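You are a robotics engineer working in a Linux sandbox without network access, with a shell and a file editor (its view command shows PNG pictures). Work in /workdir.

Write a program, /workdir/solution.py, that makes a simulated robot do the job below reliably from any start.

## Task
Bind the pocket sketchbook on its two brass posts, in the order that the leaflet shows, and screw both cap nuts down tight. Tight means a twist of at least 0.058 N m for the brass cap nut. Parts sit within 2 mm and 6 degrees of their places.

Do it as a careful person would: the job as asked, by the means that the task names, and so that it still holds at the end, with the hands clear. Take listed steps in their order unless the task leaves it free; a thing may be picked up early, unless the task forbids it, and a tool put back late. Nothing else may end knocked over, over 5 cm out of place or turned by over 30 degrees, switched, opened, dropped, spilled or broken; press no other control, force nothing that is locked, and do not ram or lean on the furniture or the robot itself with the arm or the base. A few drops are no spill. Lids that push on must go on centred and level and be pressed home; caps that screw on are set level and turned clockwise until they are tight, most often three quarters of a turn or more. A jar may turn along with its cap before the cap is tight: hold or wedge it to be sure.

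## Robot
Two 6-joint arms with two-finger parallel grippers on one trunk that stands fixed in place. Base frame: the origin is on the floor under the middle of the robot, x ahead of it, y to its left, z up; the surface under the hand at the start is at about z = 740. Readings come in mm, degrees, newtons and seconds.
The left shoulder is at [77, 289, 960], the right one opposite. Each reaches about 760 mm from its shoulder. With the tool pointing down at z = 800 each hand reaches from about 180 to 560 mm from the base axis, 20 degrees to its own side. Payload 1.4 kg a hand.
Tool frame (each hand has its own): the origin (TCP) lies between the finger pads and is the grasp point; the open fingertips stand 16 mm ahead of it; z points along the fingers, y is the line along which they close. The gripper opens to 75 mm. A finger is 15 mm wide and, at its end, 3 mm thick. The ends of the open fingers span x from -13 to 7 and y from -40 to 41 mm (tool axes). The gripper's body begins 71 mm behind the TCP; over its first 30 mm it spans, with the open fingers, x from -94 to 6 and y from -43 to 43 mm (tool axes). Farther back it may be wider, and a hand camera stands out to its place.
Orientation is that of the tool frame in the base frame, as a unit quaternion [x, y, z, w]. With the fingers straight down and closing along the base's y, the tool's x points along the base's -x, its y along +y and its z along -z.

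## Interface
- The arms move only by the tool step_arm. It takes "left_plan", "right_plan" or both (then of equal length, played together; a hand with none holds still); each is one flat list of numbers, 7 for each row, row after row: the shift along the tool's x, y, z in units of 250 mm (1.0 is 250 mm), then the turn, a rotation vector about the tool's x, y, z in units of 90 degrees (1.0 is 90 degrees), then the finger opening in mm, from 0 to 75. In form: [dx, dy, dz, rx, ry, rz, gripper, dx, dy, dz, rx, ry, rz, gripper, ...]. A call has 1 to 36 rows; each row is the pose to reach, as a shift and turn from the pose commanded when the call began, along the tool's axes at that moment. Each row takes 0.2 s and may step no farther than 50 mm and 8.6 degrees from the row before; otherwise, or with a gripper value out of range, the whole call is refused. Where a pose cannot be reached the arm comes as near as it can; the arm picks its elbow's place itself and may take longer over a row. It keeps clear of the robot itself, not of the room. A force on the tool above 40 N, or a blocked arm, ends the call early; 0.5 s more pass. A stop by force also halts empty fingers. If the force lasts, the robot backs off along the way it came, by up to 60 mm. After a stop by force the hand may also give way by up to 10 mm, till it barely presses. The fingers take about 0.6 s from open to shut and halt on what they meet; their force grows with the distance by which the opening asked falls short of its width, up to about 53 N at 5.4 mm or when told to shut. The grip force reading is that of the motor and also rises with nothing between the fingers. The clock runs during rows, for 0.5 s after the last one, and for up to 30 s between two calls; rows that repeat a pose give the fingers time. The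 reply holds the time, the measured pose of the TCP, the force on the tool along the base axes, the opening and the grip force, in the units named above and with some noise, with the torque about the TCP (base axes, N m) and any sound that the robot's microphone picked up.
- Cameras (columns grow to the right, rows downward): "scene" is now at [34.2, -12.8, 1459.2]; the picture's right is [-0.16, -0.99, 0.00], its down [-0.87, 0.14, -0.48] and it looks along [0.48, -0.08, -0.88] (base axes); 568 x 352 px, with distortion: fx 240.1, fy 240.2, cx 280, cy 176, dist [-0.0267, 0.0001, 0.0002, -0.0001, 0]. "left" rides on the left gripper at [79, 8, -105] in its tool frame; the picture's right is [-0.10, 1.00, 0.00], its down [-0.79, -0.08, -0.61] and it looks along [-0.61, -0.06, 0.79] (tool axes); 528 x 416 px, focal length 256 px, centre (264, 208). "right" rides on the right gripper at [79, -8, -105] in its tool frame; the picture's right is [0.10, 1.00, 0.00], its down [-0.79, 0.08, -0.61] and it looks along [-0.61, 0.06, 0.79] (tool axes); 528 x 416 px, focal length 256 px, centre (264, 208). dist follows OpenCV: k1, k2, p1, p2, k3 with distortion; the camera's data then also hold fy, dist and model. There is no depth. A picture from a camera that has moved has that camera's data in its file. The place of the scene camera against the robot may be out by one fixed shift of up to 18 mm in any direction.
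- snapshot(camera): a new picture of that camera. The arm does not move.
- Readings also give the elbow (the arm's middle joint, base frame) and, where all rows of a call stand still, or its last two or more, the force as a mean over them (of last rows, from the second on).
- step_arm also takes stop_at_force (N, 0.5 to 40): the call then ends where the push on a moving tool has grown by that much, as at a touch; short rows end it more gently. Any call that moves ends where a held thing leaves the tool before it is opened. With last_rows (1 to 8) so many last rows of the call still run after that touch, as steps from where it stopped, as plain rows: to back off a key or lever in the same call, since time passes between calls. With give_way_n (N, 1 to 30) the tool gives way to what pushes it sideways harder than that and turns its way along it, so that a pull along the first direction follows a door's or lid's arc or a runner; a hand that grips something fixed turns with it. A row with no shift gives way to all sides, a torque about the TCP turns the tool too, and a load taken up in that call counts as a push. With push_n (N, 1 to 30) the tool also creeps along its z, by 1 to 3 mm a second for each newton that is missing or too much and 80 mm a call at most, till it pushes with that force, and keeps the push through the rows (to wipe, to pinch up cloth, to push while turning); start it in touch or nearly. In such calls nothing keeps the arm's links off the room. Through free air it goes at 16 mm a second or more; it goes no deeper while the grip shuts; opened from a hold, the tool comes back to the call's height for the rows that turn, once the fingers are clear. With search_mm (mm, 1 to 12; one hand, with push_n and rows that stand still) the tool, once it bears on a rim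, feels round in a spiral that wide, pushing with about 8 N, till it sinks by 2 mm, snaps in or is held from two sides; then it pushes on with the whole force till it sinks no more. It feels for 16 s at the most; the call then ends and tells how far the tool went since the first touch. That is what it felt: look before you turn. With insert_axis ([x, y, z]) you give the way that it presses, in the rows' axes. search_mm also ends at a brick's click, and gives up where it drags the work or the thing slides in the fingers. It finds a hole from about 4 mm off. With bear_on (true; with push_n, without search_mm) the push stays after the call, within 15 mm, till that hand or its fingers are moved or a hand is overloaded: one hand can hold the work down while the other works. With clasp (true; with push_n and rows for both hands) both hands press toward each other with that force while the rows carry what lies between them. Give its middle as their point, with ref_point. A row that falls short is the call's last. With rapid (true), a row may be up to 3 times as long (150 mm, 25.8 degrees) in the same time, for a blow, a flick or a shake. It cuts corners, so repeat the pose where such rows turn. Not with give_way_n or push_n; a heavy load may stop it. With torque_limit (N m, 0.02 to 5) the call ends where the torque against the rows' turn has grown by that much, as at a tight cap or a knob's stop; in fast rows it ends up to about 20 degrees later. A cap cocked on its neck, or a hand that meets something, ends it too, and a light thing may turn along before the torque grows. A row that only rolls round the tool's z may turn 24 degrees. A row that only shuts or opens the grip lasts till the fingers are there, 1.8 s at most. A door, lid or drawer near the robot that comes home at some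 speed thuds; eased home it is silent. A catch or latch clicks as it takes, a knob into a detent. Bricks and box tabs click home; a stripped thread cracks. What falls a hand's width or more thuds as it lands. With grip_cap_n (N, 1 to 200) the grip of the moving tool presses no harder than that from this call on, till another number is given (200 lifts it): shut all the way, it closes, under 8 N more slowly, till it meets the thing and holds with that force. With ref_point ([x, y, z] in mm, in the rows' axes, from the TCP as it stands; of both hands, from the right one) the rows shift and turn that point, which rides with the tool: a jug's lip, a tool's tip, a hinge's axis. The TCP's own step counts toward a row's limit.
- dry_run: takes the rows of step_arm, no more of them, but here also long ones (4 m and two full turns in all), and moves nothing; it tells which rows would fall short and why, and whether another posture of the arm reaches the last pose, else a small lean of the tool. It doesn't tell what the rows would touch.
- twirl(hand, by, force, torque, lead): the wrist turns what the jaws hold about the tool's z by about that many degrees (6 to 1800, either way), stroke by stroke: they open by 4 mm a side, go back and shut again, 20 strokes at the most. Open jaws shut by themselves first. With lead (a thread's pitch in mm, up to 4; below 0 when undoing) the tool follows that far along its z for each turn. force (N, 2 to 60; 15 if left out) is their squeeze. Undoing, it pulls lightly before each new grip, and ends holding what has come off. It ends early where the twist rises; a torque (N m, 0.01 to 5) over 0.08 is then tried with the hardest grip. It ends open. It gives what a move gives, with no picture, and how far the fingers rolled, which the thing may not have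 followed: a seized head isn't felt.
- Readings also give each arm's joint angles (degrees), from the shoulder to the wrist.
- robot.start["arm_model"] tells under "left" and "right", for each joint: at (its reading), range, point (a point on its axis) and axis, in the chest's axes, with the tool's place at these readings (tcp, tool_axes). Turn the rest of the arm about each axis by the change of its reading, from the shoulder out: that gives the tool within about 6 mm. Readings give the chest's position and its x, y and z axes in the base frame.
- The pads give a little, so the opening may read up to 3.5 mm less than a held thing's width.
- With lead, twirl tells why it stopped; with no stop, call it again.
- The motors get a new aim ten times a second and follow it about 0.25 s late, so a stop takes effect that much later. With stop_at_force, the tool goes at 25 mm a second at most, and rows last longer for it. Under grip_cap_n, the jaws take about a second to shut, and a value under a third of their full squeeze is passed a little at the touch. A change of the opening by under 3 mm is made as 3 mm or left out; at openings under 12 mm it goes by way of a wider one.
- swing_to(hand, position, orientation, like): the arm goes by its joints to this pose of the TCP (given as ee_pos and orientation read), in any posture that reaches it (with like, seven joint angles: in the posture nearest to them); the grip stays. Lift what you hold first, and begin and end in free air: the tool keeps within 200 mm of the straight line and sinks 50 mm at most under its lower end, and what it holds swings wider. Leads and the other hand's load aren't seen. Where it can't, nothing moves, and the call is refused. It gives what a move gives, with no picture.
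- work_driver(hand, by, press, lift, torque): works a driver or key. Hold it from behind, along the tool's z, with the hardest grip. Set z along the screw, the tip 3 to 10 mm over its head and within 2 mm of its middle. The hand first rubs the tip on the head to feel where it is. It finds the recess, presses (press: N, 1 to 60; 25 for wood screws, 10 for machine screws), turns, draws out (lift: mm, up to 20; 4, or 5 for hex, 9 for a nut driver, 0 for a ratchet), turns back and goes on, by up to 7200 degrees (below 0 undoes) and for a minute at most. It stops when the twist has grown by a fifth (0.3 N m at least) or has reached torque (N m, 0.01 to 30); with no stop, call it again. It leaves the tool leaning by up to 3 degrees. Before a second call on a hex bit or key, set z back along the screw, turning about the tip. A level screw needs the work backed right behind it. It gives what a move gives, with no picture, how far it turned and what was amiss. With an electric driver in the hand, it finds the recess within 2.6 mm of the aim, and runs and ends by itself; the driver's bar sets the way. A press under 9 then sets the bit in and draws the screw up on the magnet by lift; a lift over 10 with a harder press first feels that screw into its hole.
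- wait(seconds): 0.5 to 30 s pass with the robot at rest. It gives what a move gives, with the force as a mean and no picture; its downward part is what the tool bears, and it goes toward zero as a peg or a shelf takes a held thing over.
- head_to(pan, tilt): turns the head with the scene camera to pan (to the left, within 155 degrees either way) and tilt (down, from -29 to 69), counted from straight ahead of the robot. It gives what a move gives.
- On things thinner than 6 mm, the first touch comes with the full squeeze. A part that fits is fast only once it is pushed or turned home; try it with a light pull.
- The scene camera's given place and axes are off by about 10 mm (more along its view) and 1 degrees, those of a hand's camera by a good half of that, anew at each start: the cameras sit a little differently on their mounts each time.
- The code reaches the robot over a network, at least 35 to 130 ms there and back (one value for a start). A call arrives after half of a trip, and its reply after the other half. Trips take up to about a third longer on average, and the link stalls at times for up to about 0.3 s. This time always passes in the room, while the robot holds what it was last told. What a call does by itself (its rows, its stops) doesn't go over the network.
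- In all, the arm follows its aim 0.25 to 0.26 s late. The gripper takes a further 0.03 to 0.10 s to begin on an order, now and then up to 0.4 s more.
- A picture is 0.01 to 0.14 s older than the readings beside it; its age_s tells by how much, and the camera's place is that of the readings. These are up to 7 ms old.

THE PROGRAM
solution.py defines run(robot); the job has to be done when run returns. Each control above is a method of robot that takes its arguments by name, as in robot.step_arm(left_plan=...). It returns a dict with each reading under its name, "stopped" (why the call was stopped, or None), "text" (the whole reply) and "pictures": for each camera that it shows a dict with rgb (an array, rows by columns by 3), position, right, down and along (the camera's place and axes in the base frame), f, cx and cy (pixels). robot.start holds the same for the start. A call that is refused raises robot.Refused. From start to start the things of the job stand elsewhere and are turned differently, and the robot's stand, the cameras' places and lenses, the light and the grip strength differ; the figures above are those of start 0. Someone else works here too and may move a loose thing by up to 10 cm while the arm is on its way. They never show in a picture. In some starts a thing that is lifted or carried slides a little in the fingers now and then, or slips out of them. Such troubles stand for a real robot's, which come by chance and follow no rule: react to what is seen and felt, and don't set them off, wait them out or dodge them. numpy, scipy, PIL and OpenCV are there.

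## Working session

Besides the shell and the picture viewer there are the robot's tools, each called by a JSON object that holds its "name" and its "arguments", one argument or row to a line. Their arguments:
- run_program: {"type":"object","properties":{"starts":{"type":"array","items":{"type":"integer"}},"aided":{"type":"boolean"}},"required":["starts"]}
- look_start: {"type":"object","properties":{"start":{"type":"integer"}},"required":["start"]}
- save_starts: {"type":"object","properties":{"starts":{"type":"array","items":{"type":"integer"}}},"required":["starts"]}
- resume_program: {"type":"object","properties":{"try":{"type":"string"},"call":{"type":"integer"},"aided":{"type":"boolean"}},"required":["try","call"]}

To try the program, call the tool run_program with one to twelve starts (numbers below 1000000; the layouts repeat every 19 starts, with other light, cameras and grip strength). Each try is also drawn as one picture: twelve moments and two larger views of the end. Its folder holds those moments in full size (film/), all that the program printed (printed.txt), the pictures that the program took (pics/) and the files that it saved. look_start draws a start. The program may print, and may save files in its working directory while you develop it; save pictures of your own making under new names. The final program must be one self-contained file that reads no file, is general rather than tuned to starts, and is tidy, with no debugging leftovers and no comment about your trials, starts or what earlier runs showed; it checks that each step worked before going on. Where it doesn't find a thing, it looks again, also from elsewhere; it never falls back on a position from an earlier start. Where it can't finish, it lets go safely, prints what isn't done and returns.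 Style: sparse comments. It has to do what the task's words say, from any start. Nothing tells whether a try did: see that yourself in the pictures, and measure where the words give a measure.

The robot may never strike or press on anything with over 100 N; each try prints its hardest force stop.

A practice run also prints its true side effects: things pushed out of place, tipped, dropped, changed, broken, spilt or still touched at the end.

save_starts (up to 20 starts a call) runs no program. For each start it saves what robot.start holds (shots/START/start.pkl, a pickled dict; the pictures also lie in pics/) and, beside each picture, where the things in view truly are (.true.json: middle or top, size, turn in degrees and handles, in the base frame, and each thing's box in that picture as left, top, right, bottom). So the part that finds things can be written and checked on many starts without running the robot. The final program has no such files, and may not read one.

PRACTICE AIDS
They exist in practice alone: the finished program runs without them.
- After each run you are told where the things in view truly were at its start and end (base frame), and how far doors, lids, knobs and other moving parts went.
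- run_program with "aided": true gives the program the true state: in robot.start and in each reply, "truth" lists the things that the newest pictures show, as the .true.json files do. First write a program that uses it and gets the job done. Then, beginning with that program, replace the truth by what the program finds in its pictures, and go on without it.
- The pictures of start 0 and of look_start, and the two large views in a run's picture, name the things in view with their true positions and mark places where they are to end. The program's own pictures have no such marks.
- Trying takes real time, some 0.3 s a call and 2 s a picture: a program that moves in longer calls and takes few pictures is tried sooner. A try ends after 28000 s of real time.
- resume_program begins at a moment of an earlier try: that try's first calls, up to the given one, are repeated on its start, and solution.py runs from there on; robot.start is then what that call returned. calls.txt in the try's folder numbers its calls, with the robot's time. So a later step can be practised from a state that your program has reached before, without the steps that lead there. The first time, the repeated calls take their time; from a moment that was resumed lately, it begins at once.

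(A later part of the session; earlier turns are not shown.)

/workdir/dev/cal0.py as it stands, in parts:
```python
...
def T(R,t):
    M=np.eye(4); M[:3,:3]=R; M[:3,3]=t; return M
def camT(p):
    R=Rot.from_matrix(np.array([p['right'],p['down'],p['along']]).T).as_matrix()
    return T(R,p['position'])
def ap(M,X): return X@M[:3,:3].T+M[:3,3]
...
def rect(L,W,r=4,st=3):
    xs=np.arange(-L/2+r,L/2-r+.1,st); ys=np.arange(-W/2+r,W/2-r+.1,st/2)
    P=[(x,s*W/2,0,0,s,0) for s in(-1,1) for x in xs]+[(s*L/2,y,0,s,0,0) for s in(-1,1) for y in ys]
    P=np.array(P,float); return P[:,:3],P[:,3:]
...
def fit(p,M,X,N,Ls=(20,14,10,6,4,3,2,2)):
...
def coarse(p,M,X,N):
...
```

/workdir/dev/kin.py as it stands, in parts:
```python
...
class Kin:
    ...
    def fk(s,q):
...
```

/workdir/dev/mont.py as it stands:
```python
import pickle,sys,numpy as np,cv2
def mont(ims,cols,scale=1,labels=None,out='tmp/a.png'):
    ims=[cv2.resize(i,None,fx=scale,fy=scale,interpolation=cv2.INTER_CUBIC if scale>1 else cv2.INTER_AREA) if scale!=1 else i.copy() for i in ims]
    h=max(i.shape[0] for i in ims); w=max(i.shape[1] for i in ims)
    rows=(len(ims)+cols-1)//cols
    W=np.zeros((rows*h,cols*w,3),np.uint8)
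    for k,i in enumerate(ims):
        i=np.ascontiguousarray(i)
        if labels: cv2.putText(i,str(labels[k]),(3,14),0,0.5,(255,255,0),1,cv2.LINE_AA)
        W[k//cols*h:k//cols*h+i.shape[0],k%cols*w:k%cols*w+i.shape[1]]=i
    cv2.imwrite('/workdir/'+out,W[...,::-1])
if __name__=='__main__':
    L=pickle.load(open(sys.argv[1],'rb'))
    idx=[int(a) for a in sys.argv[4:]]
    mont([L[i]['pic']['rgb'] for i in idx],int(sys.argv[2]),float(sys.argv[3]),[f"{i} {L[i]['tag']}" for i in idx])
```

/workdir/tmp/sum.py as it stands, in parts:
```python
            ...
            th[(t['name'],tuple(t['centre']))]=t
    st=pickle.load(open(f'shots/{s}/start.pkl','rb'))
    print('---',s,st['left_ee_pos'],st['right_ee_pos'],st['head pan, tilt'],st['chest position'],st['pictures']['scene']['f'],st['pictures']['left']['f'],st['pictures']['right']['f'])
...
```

View /workdir/tmp/a.png

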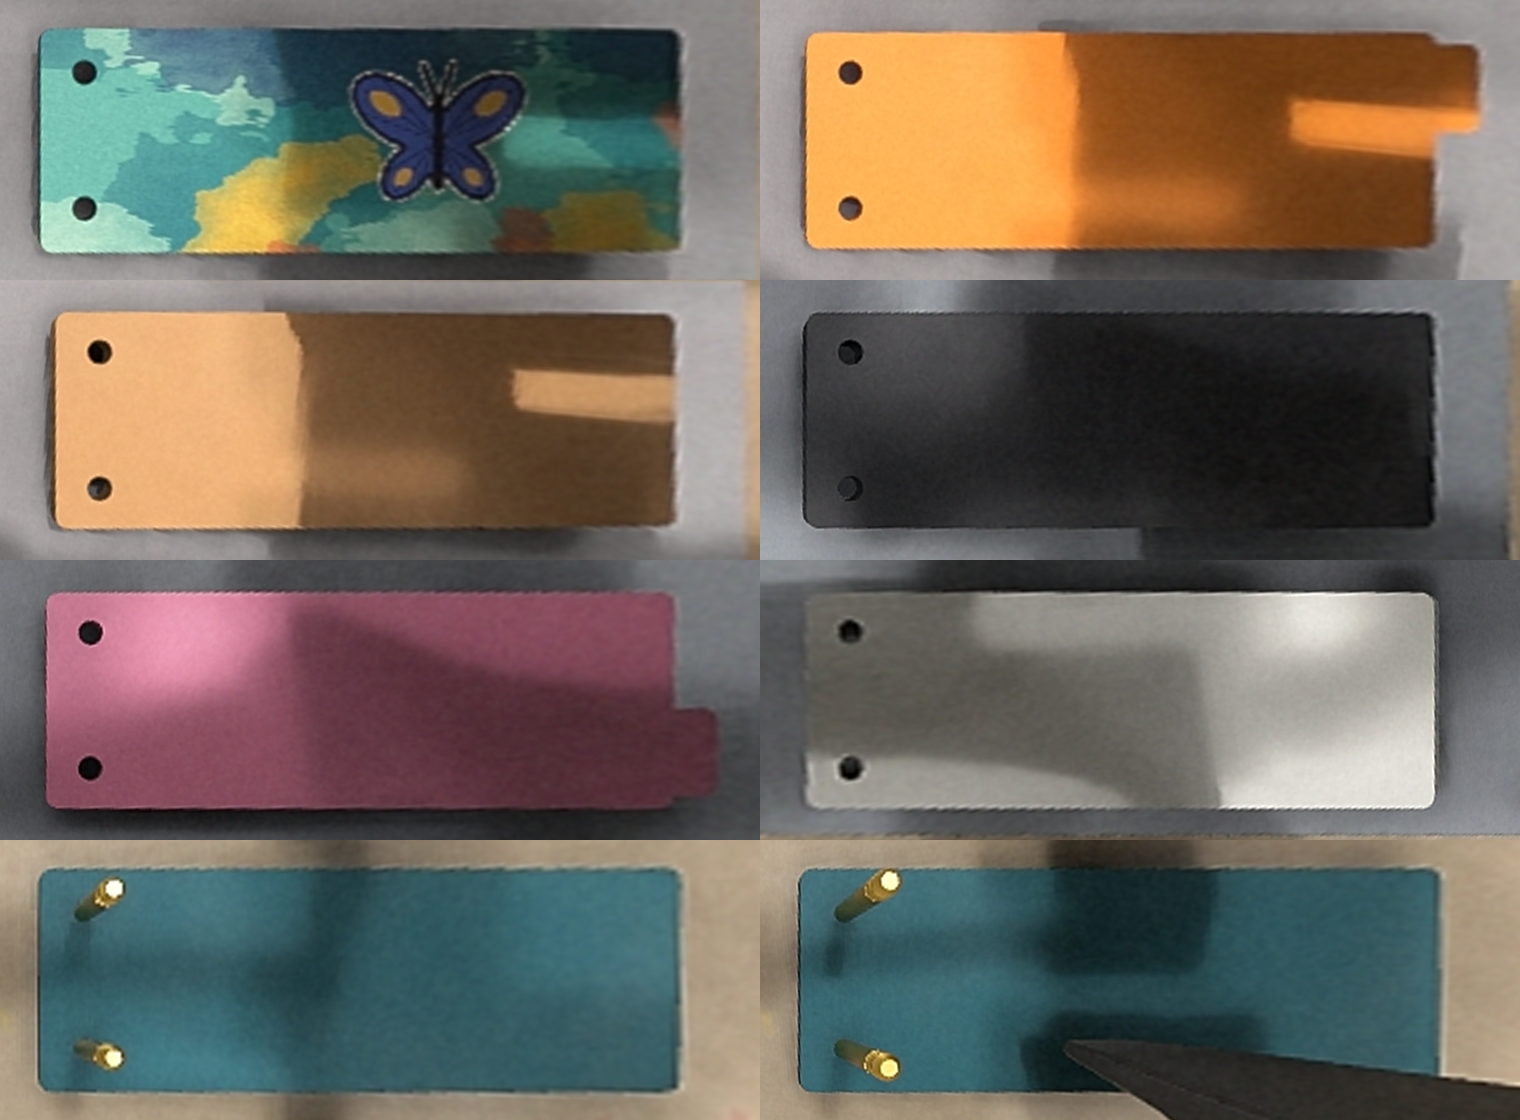

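```bash
cd /workdir; cat > solution.py <<'E'
import numpy as np, time, pickle
from scipy.spatial.transform import Rotation as Rot
DOWN=Rot.from_quat([0,1,0,0])
def ori(yaw,lean=0):
    return Rot.from_euler('z',yaw,degrees=True)*Rot.from_euler('y',-lean,degrees=True)*DOWN
def run(robot):
    h='right'; r=robot.start
    cp,cR=np.array(r[h+'_ee_pos']),Rot.from_quat(r[h+'_orientation'])
    log=[]
    def go(p,R,n=1,hold=0,snap=False,tag=''):
        nonlocal cp,cR,r
        d=cR.inv().apply(p-cp); v=(cR.inv()*R).as_rotvec(degrees=True)
        n=int(max(n,np.ceil(np.linalg.norm(d)/30),np.ceil(np.linalg.norm(v)/8)))
        rows=[]
        for i in range(1,n+1+hold):
            a=min(i/n,1); rows+=list(d*a/250)+list(v*a/90)+[75]
        r=robot.step_arm(**{h+'_plan':[float(x) for x in rows]})
        cp,cR=np.array(p,float),R
        pic=robot.snapshot(camera=h)['pictures'][h] if snap else None
        log.append(dict(tag=tag,cp=cp,cR=cR.as_quat(),pic=pic,r={k:v for k,v in r.items() if k not in('pictures',)}))
    rng=np.random.default_rng(0)
    p0=np.array([470,-330,800.]); R0=ori(0,15)
    go(p0+[0,0,50],R0,hold=1); go(p0,R0,hold=2,snap=True)
    for i in range(40):
        go(p0+rng.uniform(-8,8,3),Rot.from_rotvec(rng.uniform(-1.5,1.5,3)*(i>=20),degrees=True)*R0,n=2,hold=1,snap=True,tag='rand')
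    go(p0,R0,hold=1)
    for ax in range(3):
        for sg in (1,-1):
            for i in range(16):
                go(cp+np.eye(3)[ax]*sg*.7,R0,tag='step%d%+d'%(ax,sg))
    go(p0+[0,0,50],R0,hold=1)
    go(np.array([380,-300,850.]),ori(0,15),hold=3)
    print(r['text'])
    go(np.array([700,-300,850.]),ori(0,15),hold=3,tag='short')
    print(r['text'])
    go(cp,cR,hold=3,tag='after'); print(r['text'])
    pickle.dump(log,open('log.pkl','wb'))
E
```

```text
(no output)
```

{"name": "run_program", "arguments": {
  "starts": [0]
}}

```text
start 0: the program ran to its end; ended at 145 s after 184 calls; force stops 0; side effects: none; picture: runs/005_start0/film.png
truly, at the start (base frame, mm): sketchbook back middle [506.0, -27.0, 762.0], turned 121.0 degrees; black page block middle [481.0, -415.0, 759.0], turned 0.0 degrees; orange divider middle [495.0, 270.0, 756.0], turned 2.0 degrees; kraft page block middle [487.0, 354.0, 759.0], turned 2.0 degrees; pink divider middle [486.0, -330.0, 756.0], turned 0.0 degrees; white page block middle [484.0, -245.0, 759.0], turned 180.0 degrees; painted cover middle [494.0, 185.0, 757.0], turned 2.0 degrees; brass cap nut middle [300.0, 167.0, 748.0], turned -88.0 degrees; brass cap nut middle [372.0, -216.0, 752.0], turned -91.0 degrees; cover board middle [461.0, 269.0, 747.0], turned -88.0 degrees; pages board middle [452.0, -330.0, 747.0], turned -90.0 degrees
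truly, at the end (base frame, mm): sketchbook back middle [506.0, -27.0, 762.0], turned 121.0 degrees; black page block middle [481.0, -415.0, 759.0], turned 0.0 degrees; orange divider middle [495.0, 270.0, 756.0], turned 2.0 degrees; kraft page block middle [487.0, 354.0, 759.0], turned 2.0 degrees; pink divider middle [486.0, -330.0, 756.0], turned 0.0 degrees; white page block middle [484.0, -245.0, 759.0], turned 180.0 degrees; painted cover middle [494.0, 185.0, 757.0], turned 2.0 degrees; brass cap nut middle [300.0, 167.0, 748.0], turned -88.0 degrees; brass cap nut middle [372.0, -216.0, 752.0], turned -91.0 degrees; pages board middle [452.0, -330.0, 747.0], turned -90.0 degrees; cover board middle [461.0, 269.0, 747.0], turned -88.0 degrees; binding leaflet middle [763.0, -42.0, 873.0], turned -84.0 degrees
ue: [-0.02, -0.01, -0.02]
left_opening: 75.1
left_finger_force: 0.1
left_joint angles: [31.9, 17.4, 0.0, 90.1, 72.3, 90.2, 31.9]
left_elbow: [144.0, 247.9, 1212.1]
right_ee_pos: [380.4, -300.2, 849.9]
right_orientation: [-0.002, 0.992, 0.003, 0.127]
right_wrist_force: [3.2, -0.5, 0.2]
right_mean force: [2.66, -0.51, -0.2]
right_torque: [0.02, 0.07, 0.05]
right_opening: 75.1
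right_finger_force: 0.1
right_joint angles: [-0.2, 13.7, 0.0, 119.3, 32.4, 89.6, -0.4]
right_elbow: [142.1, -299.9, 1217.0]
right joints allow a turn about the tool's z of: [120.0, -120.0]
chest position: [-0.1, -0.0, 959.9]
chest axes: [[1.0, 0.0, 0.0], [0.0, 1.0, 0.0], [0.0, 0.0, 1.0]]
head pan, tilt: [-9.1, 61.2]
time: 143.5
left_ee_pos: [314.6, 114.7, 954.8]
left_orientation: [0.0, 1.0, 0.001, 0.002]
left_wrist_force: [-0.5, -0.6, 0.6]
left_torque: [0.0, 0.01, 0.02]
left_opening: 75.1
left_finger_force: 0.0
left_joint angles: [31.9, 17.4, 0.0, 90.1, 72.3, 90.2, 31.9]
left_elbow: [144.0, 247.9, 1212.1]
right_ee_pos: [600.8, -299.5, 855.4]
right_orientation: [-0.001, 0.99, 0.003, 0.141]
right_wrist_force: [-6.0, 0.3, -1.0]
right_torque: [0.01, -0.09, 0.02]
right_opening: 75.1
right_finger_force: 0.0
right_joint angles: [0.0, 70.8, 0.0, 21.1, 71.9, 89.6, -0.1]
right_elbow: [328.9, -300.0, 1047.1]
right hand out of reach, approached as far as the arm can: row 8 (row 8: the arm can't take that pose from this posture; short by 14.0 mm and 0.0 degrees)
right joints allow a turn about the tool's z of: [120.0, -120.0]
chest position: [-0.1, -0.0, 959.9]
chest axes: [[1.0, 0.0, 0.0], [0.0, 1.0, 0.0], [0.0, 0.0, 1.0]]
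head pan, tilt: [-9.1, 61.2]
time: 144.9
left_ee_pos: [314.6, 114.7, 954.8]
left_orientation: [0.0, 1.0, 0.001, 0.002]
left_wrist_force: [-0.1, 0.3, 0.1]
left_mean force: [-0.05, 0.13, -0.31]
left_torque: [0.03, -0.01, -0.03]
left_opening: 75.1
left_finger_force: 0.1
left_joint angles: [31.9, 17.4, 0.0, 90.1, 72.3, 90.2, 31.9]
left_elbow: [144.0, 247.9, 1212.1]
right_ee_pos: [600.2, -299.3, 858.0]
right_orientation: [-0.001, 0.99, 0.003, 0.14]
right_wrist_force: [-6.0, -0.1, 0.1]
right_mean force: [-6.54, 0.03, 0.0]
right_torque: [0.0, -0.03, -0.01]
right_opening: 75.1
right_finger_force: 0.0
right_joint angles: [0.0, 70.7, 0.0, 20.7, 72.5, 89.6, -0.1]
right_elbow: [328.9, -300.0, 1047.1]
right joints allow a turn about the tool's z of: [120.0, -120.0]
chest position: [-0.1, -0.0, 959.9]
chest axes: [[1.0, 0.0, 0.0], [0.0, 1.0, 0.0], [0.0, 0.0, 1.0]]
head pan, tilt: [-9.1, 61.2]
```

```bash
cd /workdir; cat > dev/expA.py <<'E'
from cal0 import *
from kin import *
np.set_printoptions(suppress=True,linewidth=200,precision=2)
L=pickle.load(open('runs/005_start0/log.pkl','rb'))
st=pickle.load(open('shots/0/start.pkl','rb'))
K=Kin(st['arm_model']['right'],np.array(st['chest position']))
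X,N=rect(157,54); k=~((X[:,0]>78)&(X[:,1]<2)); X,N=X[k],N[k]
a=np.linspace(0,2*np.pi,16,endpoint=False); c=np.stack([np.cos(a),np.sin(a),0*a],1)
for s in(-17,17): X=np.r_[X,c*3+[-67.5,s,0]]; N=np.r_[N,-c]
Wd=T(np.eye(3),[480.5,-330,758]); corr=None; prev=None
for l in L:
    r=l['r']; q=np.array(r['right_joint angles'])[[0,1,3,4,5,6]]
    p=np.array(r['right_ee_pos']); R=Rot.from_quat(r['right_orientation'])
    J=K.fk(q)[2]; e=np.r_[l['cp']-p,200*(Rot.from_quat(l['cR'])*R.inv()).as_rotvec()]
    sl=np.degrees(np.linalg.solve(J,e))
    if prev is not None:
        dq=np.degrees(np.linalg.solve(J,np.r_[p-prev[0],200*(R*prev[1].inv()).as_rotvec()]))
    else: dq=q*0
    prev=p,R
    out=''
    if l['pic'] is not None:
        C=camT(l['pic'])
        if corr is None: M=coarse(l['pic'],np.linalg.inv(C)@Wd,X,N)
        else: M=np.linalg.inv(C)@corr
        M,ok,rr=fit(l['pic'],M,X,N,(4,3,2,2,2)); corr=C@M
        out=f'hole {ap(corr,np.array([[-67.5,0,0]]))[0]} rot {Rot.from_matrix(corr[:3,:3]).as_rotvec(degrees=True)}'
    if l['pic'] is not None: print('dq',dq.round(1),'slack',sl,out)
    elif 'step' in l['tag']: print(l['tag'],e[:3].round(1),sl)
E
python3 dev/expA.py | awk 'NR<=41 || NR%2==0'
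```

```text
dq [-0.1  5.8  3.  -9.2 -0.1 -0.2] slack [ 0.04  0.01  0.54 -0.37 -0.07  0.17] hole [ 418.18 -324.78  757.48] rot [ 0.98 -1.61 -1.13]
dq [-0.3  1.   0.2 -1.1 -0.1 -0.3] slack [-0.16  0.35  0.01 -0.29 -0.13 -0.03] hole [ 417.95 -325.04  757.54] rot [ 1.08 -1.58 -1.17]
dq [ 0.5 -0.  -0.2  1.  -0.   0.7] slack [ 0.31 -0.72 -0.02 -0.02  0.14  0.3 ] hole [ 418.07 -322.98  758.06] rot [ 0.92 -1.56 -0.95]
dq [-1.1  0.  -1.8  1.1 -0.2 -1. ] slack [-0.1  -0.08 -0.14  0.15 -0.03 -0.1 ] hole [ 418.2  -325.16  757.77] rot [ 0.92 -1.58 -1.17]
dq [ 0.4  0.1  3.3 -2.7  0.   0.4] slack [ 0.29 -0.55  0.32 -0.54  0.13  0.28] hole [ 418.18 -323.43  757.9 ] rot [ 1.11 -1.6  -0.9 ]
dq [ 0.2 -0.8 -2.3  2.8  0.   0.2] slack [ 0.1  -0.48 -0.22  0.17  0.1   0.09] hole [ 418.55 -323.42  758.21] rot [ 0.93 -1.51 -0.94]
dq [-0.   0.8  0.1 -1.9 -0.1 -0.1] slack [ 0.14  0.43  0.26 -0.3   0.2   0.22] hole [ 418.33 -323.34  757.49] rot [ 1.02 -1.55 -0.94]
dq [ 1.  -1.4  0.5  1.2  0.1  1. ] slack [ 0.18 -0.32  0.04  0.32  0.4   0.24] hole [ 418.2  -323.19  757.92] rot [ 0.92 -1.55 -0.97]
dq [-0.8  0.8 -0.3 -0.4  0.  -0.8] slack [-0.19  0.26  0.18 -0.49  0.07 -0.09] hole [ 418.07 -325.06  757.66] rot [ 1.05 -1.57 -1.15]
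dq [ 0.6 -1.6  2.2 -0.3  0.1  0.7] slack [ 0.23 -0.43  0.31 -0.19  0.27  0.2 ] hole [ 418.28 -323.07  758.18] rot [ 0.91 -1.59 -0.98]
dq [-1.   0.6 -0.5 -0.1 -0.2 -1.1] slack [-0.25  0.49 -0.33 -0.46  0.04 -0.13] hole [ 418.3  -325.35  757.54] rot [ 1.06 -1.57 -1.19]
dq [-0.1  1.  -0.1 -1.1 -0.   0.1] slack [-0.07  0.37 -0.17 -0.28  0.09 -0.08] hole [ 418.04 -325.31  757.66] rot [ 1.08 -1.52 -1.14]
dq [ 1.4 -0.1  0.3  0.   0.1  1.3] slack [ 0.16 -0.73  0.49 -0.08  0.38  0.23] hole [ 418.08 -323.34  757.74] rot [ 1.03 -1.53 -0.95]
dq [ 0.1 -0.  -0.6  0.7  0.1  0.2] slack [ 0.1  -0.24 -0.29  0.11  0.34  0.07] hole [ 417.99 -323.21  757.84] rot [ 0.97 -1.52 -0.97]
dq [-0.7  0.6 -3.   1.7 -0.  -0.8] slack [-0.22  0.42 -0.43  0.4   0.1  -0.12] hole [ 418.21 -324.96  757.34] rot [ 0.75 -1.54 -1.22]
dq [ 0.2 -0.6  2.2 -0.5 -0.   0.1] slack [ 0.07 -0.56  0.31 -0.4   0.23  0.28] hole [ 418.26 -323.74  757.94] rot [ 1.15 -1.57 -0.99]
dq [ 0.5  1.9 -1.3 -1.1  0.1  0.7] slack [ 0.14  0.3  -0.26 -0.24  0.25  0.11] hole [ 417.95 -323.09  757.41] rot [ 0.98 -1.48 -0.95]
dq [-0.1 -3.   2.1  0.9 -0.  -0.1] slack [ 0.12 -0.62  0.58 -0.16  0.25  0.09] hole [ 418.18 -323.43  757.74] rot [ 1.15 -1.52 -0.97]
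dq [-0.   2.1 -1.8 -0.3 -0.  -0. ] slack [ 0.1   0.35 -0.26 -0.28  0.24  0.07] hole [ 418.13 -323.73  757.35] rot [ 0.82 -1.53 -1.03]
dq [-0.3 -1.8  2.6 -0.3 -0.  -0.3] slack [-0.17 -0.67  0.49 -0.47  0.15 -0.18] hole [ 417.82 -325.25  758.06] rot [ 0.85 -1.58 -1.21]
dq [-0.5  0.8 -3.6  1.8 -0.1 -0.4] slack [-0.07  0.22 -0.15  0.22  0.11 -0.09] hole [ 418.23 -325.11  757.61] rot [ 1.11 -1.47 -1.19]
dq [-0.2 -0.9  2.4 -1.2  0.1  0.2] slack [-0.26 -0.7   0.49 -0.45 -0.14  0.22] hole [ 418.69 -325.12  757.9 ] rot [ 1.14 -1.6  -1.14]
dq [-0.1  2.9 -2.5 -0.1  0.1 -0.8] slack [-0.11  0.29 -0.3  -0.05  0.36 -0.06] hole [ 418.06 -325.    757.37] rot [ 0.98 -1.52 -1.17]
dq [ 0.3 -0.  -0.6  1.1 -0.   0.2] slack [ 0.14  0.29 -0.33  0.24  0.15  0.17] hole [ 418.08 -322.95  757.43] rot [ 1.09 -1.56 -0.91]
dq [-0.3  0.2 -1.7  1.8 -0.1  1.1] slack [-0.15  0.2  -0.04 -0.22 -0.04  0.03] hole [ 418.3  -325.05  757.37] rot [ 1.18 -1.55 -1.2 ]
dq [ 0.5 -0.6  4.3 -3.9 -0.9 -0.8] slack [ 0.18 -0.83  0.91 -1.07 -0.25 -0.18] hole [ 418.06 -323.02  757.87] rot [ 1.2  -1.62 -0.89]
dq [-0.8 -1.7  2.9 -2.  -0.  -0.7] slack [-0.14 -0.58  0.34 -0.38  0.04 -0.34] hole [ 417.8  -325.31  758.2 ] rot [ 0.91 -1.59 -1.22]
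dq [ 0.2  0.7 -5.6  4.   1.9  0.3] slack [ 0.04  0.46 -0.31  0.22  0.23  0.04] hole [ 418.49 -323.89  757.37] rot [ 0.85 -1.6  -0.97]
dq [ 1.4 -0.7  2.9 -1.5 -0.3  0.3] slack [ 0.13 -0.37 -0.2  -0.06 -0.15  0.14] hole [ 418.17 -322.82  757.51] rot [ 1.05 -1.62 -0.91]
dq [-1.5  1.4 -1.9 -0.1 -1.9  0.7] slack [-0.15  0.5  -0.39  0.08 -0.18  0.21] hole [ 418.23 -324.93  757.81] rot [ 0.94 -1.56 -1.21]
dq [ 0.3  0.9 -2.8  3.6 -0.1 -0.6] slack [ 0.28  0.4  -0.52  0.43 -0.05 -0.17] hole [ 418.1  -322.83  757.96] rot [ 1.12 -1.45 -0.84]
dq [-0.4  0.3  0.9 -2.   0.6  0.1] slack [-0.21  0.54  0.01 -0.23  0.36  0.34] hole [ 416.9  -324.06  761.49] rot [ 3.1  -0.17 -0.59]
dq [ 1.  -2.4  3.9 -2.4  0.5  0.6] slack [ 0.32 -0.46  0.33 -0.28  0.14  0.14] hole [ 418.26 -322.95  757.95] rot [ 1.03 -1.58 -0.88]
dq [-1.4 -0.6 -0.2  0.4 -0.4 -2. ] slack [-0.16 -0.47 -0.23  0.11 -0.22 -0.33] hole [ 418.48 -324.91  758.2 ] rot [ 1.07 -1.65 -1.13]
dq [ 1.4  3.  -3.6  1.5  1.6  2.6] slack [ 0.12  0.5  -0.8   0.74  0.3   0.07] hole [ 418.22 -323.67  757.2 ] rot [ 0.9  -1.49 -0.97]
dq [ 0.1 -1.6  0.6  1.1  0.2 -1.3] slack [ 0.1  -0.62  0.66 -0.22  0.   -0.22] hole [ 418.09 -323.05  757.7 ] rot [ 0.98 -1.52 -0.87]
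dq [-1.1 -0.6  4.8 -5.  -2.  -0.1] slack [-0.24 -0.19  0.15 -0.45 -0.12  0.07] hole [ 418.03 -325.28  757.93] rot [ 1.02 -1.64 -1.24]
dq [ 0.2  1.7 -7.3  7.   0.1  1.2] slack [-0.06  0.79 -0.84  0.55  0.07 -0.01] hole [ 418.32 -323.7   757.67] rot [ 1.02 -1.52 -1.03]
dq [-0.7 -1.9  4.6 -2.7  0.2 -0.8] slack [-0.29 -0.44  0.22 -0.54 -0.05 -0.25] hole [ 418.48 -325.34  758.29] rot [ 1.03 -1.54 -1.2 ]
dq [ 0.5  1.3 -2.3  0.2  0.2 -0.9] slack [ 0.11  0.33 -0.26  0.01 -0.03 -0.43] hole [ 418.35 -323.28  757.62] rot [ 0.93 -1.53 -0.84]
dq [ 0.2  0.   2.9 -2.4 -0.8 -0.4] slack [-0.05 -0.43  0.39 -0.37 -0.39 -0.29] hole [ 417.96 -323.43  758.19] rot [ 0.9  -1.62 -0.91]
step0+1 [ 0.6 -0.1 -0.5] [ 0.13  0.28 -0.36  0.22  0.42  0.3 ]
step0+1 [ 0.4 -0.4 -1.4] [ 0.08  0.35 -0.24  0.04  0.41  0.26]
step0+1 [ 0.9  0.  -1.8] [ 0.15  0.57 -0.52  0.21  0.42  0.21]
step0+1 [ 0.6  0.1 -1.9] [ 0.16  0.52 -0.42  0.15  0.43  0.33]
step0+1 [ 0.4  0.  -1.5] [ 0.15  0.52 -0.55  0.39  0.44  0.31]
step0+1 [-0.9  0.5 -1.5] [ 0.21  0.27 -0.11  0.21  0.44  0.26]
step0+1 [ 0.2 -0.2 -1.5] [ 0.12  0.4  -0.33  0.19  0.41  0.17]
step0+1 [-0.7  0.3 -1.6] [ 0.18  0.24 -0.02  0.04  0.42  0.23]
step0-1 [-0.4 -0.1 -0.9] [ 0.12  0.14 -0.02  0.03  0.4   0.18]
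step0-1 [-0.6  0.  -0.3] [ 0.12 -0.06  0.17 -0.08  0.41  0.3 ]
step0-1 [-0.3 -0.3  0.9] [ 0.08 -0.31  0.32 -0.22  0.36  0.16]
step0-1 [ 0.6 -0.4  1.7] [ 0.07 -0.4   0.29 -0.32  0.34  0.15]
step0-1 [ 0.6 -0.7  1.7] [ 0.03 -0.4   0.28 -0.31  0.33  0.11]
step0-1 [ 0.2 -0.5  2.1] [ 0.05 -0.52  0.39 -0.3   0.34  0.13]
step0-1 [ 1.  -0.1  2. ] [ 0.12 -0.37  0.14 -0.21  0.35  0.19]
step0-1 [ 0.6 -0.4  1.7] [ 0.07 -0.4   0.28 -0.31  0.34  0.15]
step1+1 [ 0.9 -0.6  1.7] [ 0.04 -0.34  0.18 -0.27  0.35  0.23]
step1+1 [1.  0.2 1.7] [ 0.15 -0.34  0.17 -0.27  0.38  0.34]
step1+1 [0.8 0.9 1.7] [ 0.3  -0.39  0.26 -0.32  0.53  0.47]
step1+1 [0.9 0.6 1.8] [ 0.26 -0.38  0.21 -0.28  0.52  0.43]
step1+1 [1.4 0.8 1.7] [ 0.25 -0.27  0.04 -0.21  0.39  0.32]
step1+1 [1.4 1.  1.4] [ 0.32 -0.24  0.08 -0.28  0.53  0.38]
step1+1 [1.2 1.  1.6] [ 0.32 -0.3   0.12 -0.27  0.53  0.38]
step1+1 [1.1 1.  1.7] [ 0.27 -0.32  0.14 -0.25  0.4   0.34]
step1-1 [ 1.  -0.1  1.6] [ 0.12 -0.32  0.16 -0.27  0.37  0.19]
step1-1 [ 1.3 -0.7  1.7] [ 0.05 -0.27  0.04 -0.2   0.33  0.01]
step1-1 [ 1.1 -1.3  1.7] [-0.04 -0.3   0.1  -0.22  0.31 -0.08]
step1-1 [ 1.3 -2.   1.5] [-0.14 -0.23  0.03 -0.23  0.3  -0.06]
step1-1 [ 1.1 -1.8  1.6] [-0.16 -0.27  0.08 -0.23  0.18 -0.07]
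step1-1 [ 1.2 -1.3  1.5] [-0.09 -0.25  0.07 -0.24  0.19  0.  ]
step1-1 [ 1.  -1.9  1.4] [-0.18 -0.27  0.13 -0.28  0.17 -0.08]
step1-1 [ 1.5 -1.8  1.3] [-0.21 -0.16 -0.04 -0.22  0.05 -0.09]
step2+1 [ 1.4 -1.3  1.9] [-0.14 -0.17 -0.19  0.06  0.07 -0.03]
step2+1 [ 1.1 -1.1  2.8] [-0.11 -0.32 -0.16  0.18  0.08 -0.  ]
step2+1 [ 1.6 -1.2  2.9] [-0.12 -0.24 -0.33  0.27  0.08 -0.01]
step2+1 [ 1.8 -1.1  3.8] [-0.11 -0.39 -0.3   0.28  0.07  0.  ]
step2+1 [ 2.3 -1.3  3.7] [-0.13 -0.37 -0.31  0.15  0.06 -0.02]
step2+1 [ 2.7 -1.5  3.5] [-0.16 -0.26 -0.43  0.17  0.05 -0.04]
step2+1 [ 1.8 -1.3  3.9] [-0.14 -0.47 -0.17  0.12  0.07  0.08]
step2+1 [ 0.9 -1.4  2.2] [-0.21 -0.27 -0.09  0.07 -0.04  0.03]
step2-1 [ 0.9 -1.1  2.3] [-0.12 -0.29 -0.08  0.07  0.09  0.1 ]
step2-1 [ 0.8 -1.3  1. ] [-0.15 -0.17  0.05 -0.18  0.08  0.08]
step2-1 [ 0.5 -1.2 -0.3] [-0.18  0.    0.09 -0.27 -0.03  0.06]
step2-1 [ 0.5 -1.1 -1. ] [-0.16  0.17 -0.01 -0.22 -0.02  0.07]
step2-1 [-0.7 -0.9 -2.2] [-0.14  0.25  0.13 -0.21  0.01  0.09]
step2-1 [-0.9 -0.9 -3.2] [-0.14  0.32  0.27 -0.42  0.01  0.09]
step2-1 [-1.3 -0.6 -3.7] [-0.09  0.39  0.29 -0.38  0.01  0.02]
step2-1 [-1.3 -0.5 -3.8] [-0.08  0.4   0.29 -0.4   0.01  0.03]
```

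```bash
cd /workdir
python3 - <<'E'
import sys; sys.path.insert(0,'dev')
from mont import *
ims=[]
for c in ('left','right'):
    A=np.array([pickle.load(open(f'shots/{s}/start.pkl','rb'))['pictures'][c]['rgb'] for s in range(19)]).astype(float)
    ims.append((A.mean(0)**.7*255**.3).astype(np.uint8)[150:])
    ims.append(((A.max(3)<70).mean(0)*255).astype(np.uint8)[150:,:,None].repeat(3,2))
mont(ims,2,1.5)
p=pickle.load(open('shots/1/start.pkl','rb'))
from scipy.spatial.transform import Rotation as Rot
for s in range(4):
  p=pickle.load(open(f'shots/{s}/start.pkl','rb'))
  for c in ('left','right'):
    R=Rot.from_quat(p[c+'_orientation']); q=p['pictures'][c]
    print(R.inv().apply(q['position']-p[c+'_ee_pos']).round(1),R.inv().apply(np.array([q['right'],q['down'],q['along']])).round(3).tolist())
E
```

```text
[  79.6    7.6 -104.7] [[-0.099, 0.995, 0.002], [-0.787, -0.077, -0.613], [-0.609, -0.063, 0.79]]
[  79.5   -8.  -104.8] [[0.096, 0.995, 0.001], [-0.787, 0.076, -0.612], [-0.609, 0.058, 0.791]]
[  79.3    7.2 -105. ] [[-0.097, 0.995, 0.001], [-0.787, -0.076, -0.612], [-0.609, -0.06, 0.791]]
[  79.4   -8.4 -104.5] [[0.098, 0.995, 0.0], [-0.787, 0.077, -0.612], [-0.609, 0.059, 0.791]]
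[  79.7    8.2 -104.9] [[-0.095, 0.996, -0.0], [-0.786, -0.075, -0.614], [-0.611, -0.058, 0.789]]
[  79.5   -7.5 -104.6] [[0.099, 0.995, -0.0], [-0.787, 0.078, -0.612], [-0.609, 0.061, 0.791]]
[  79.7    7.6 -104.5] [[-0.098, 0.995, 0.001], [-0.787, -0.077, -0.612], [-0.609, -0.061, 0.791]]
[  79.6   -8.  -104.6] [[0.098, 0.995, 0.002], [-0.786, 0.078, -0.613], [-0.61, 0.059, 0.79]]
```

View /workdir/tmp/a.png

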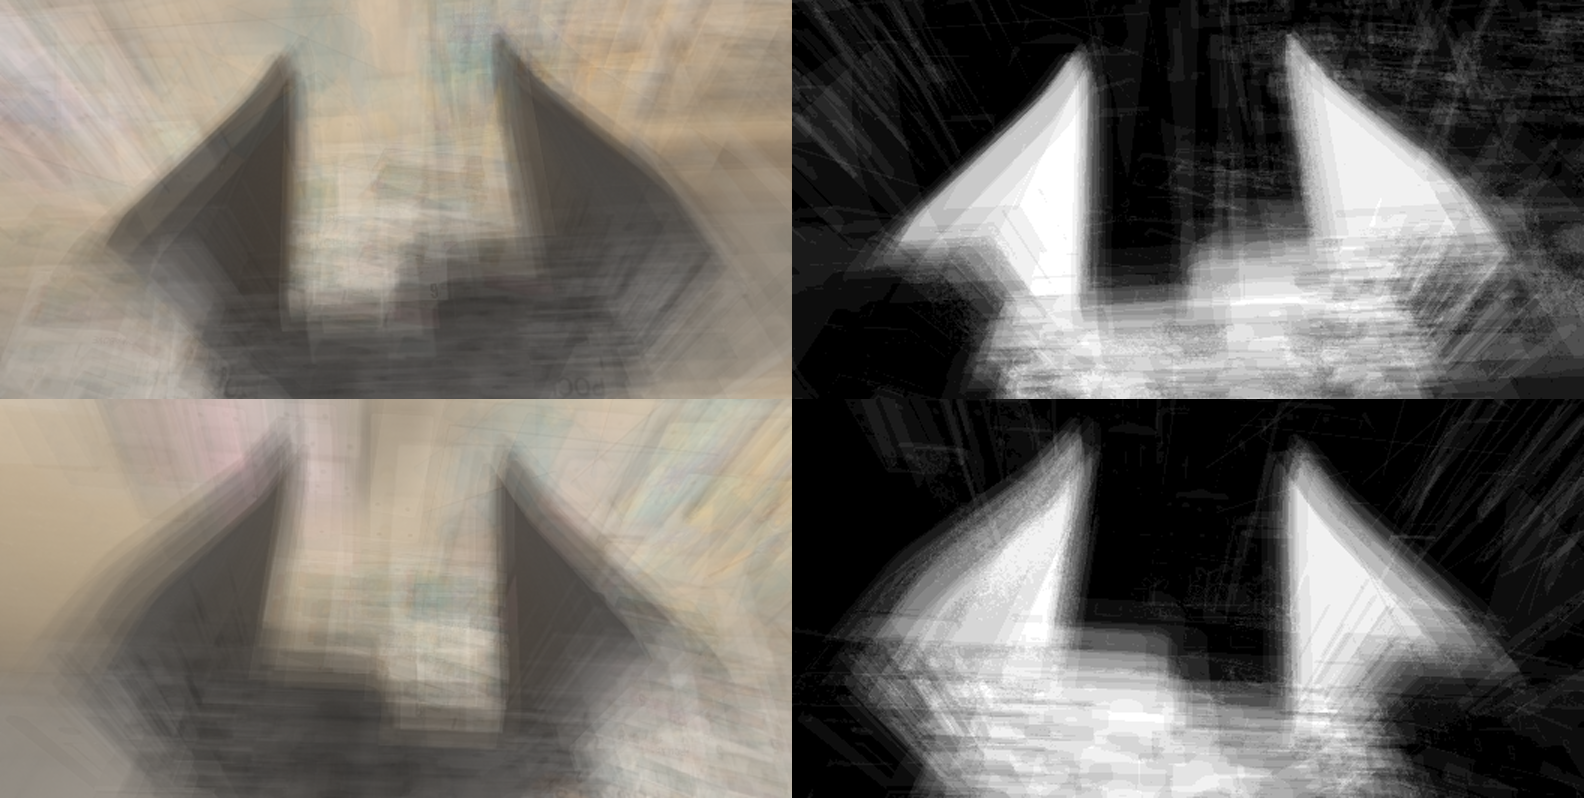

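```bash
cd /workdir; python3 - <<'E'
import sys; sys.path.insert(0,'dev')
from mont import *
L=pickle.load(open('runs/004_start0/log.pkl','rb'))
def c(i,x,y,w=200,h=175): return ((L[i]['pic']['rgb'][y:y+h,x:x+w]/255.)**.5*255).astype(np.uint8)
mont([c(13,70,180),c(13,320,180),c(2,160,180),c(4,175,180)],2,4)
E
```

```text
(no output)
```

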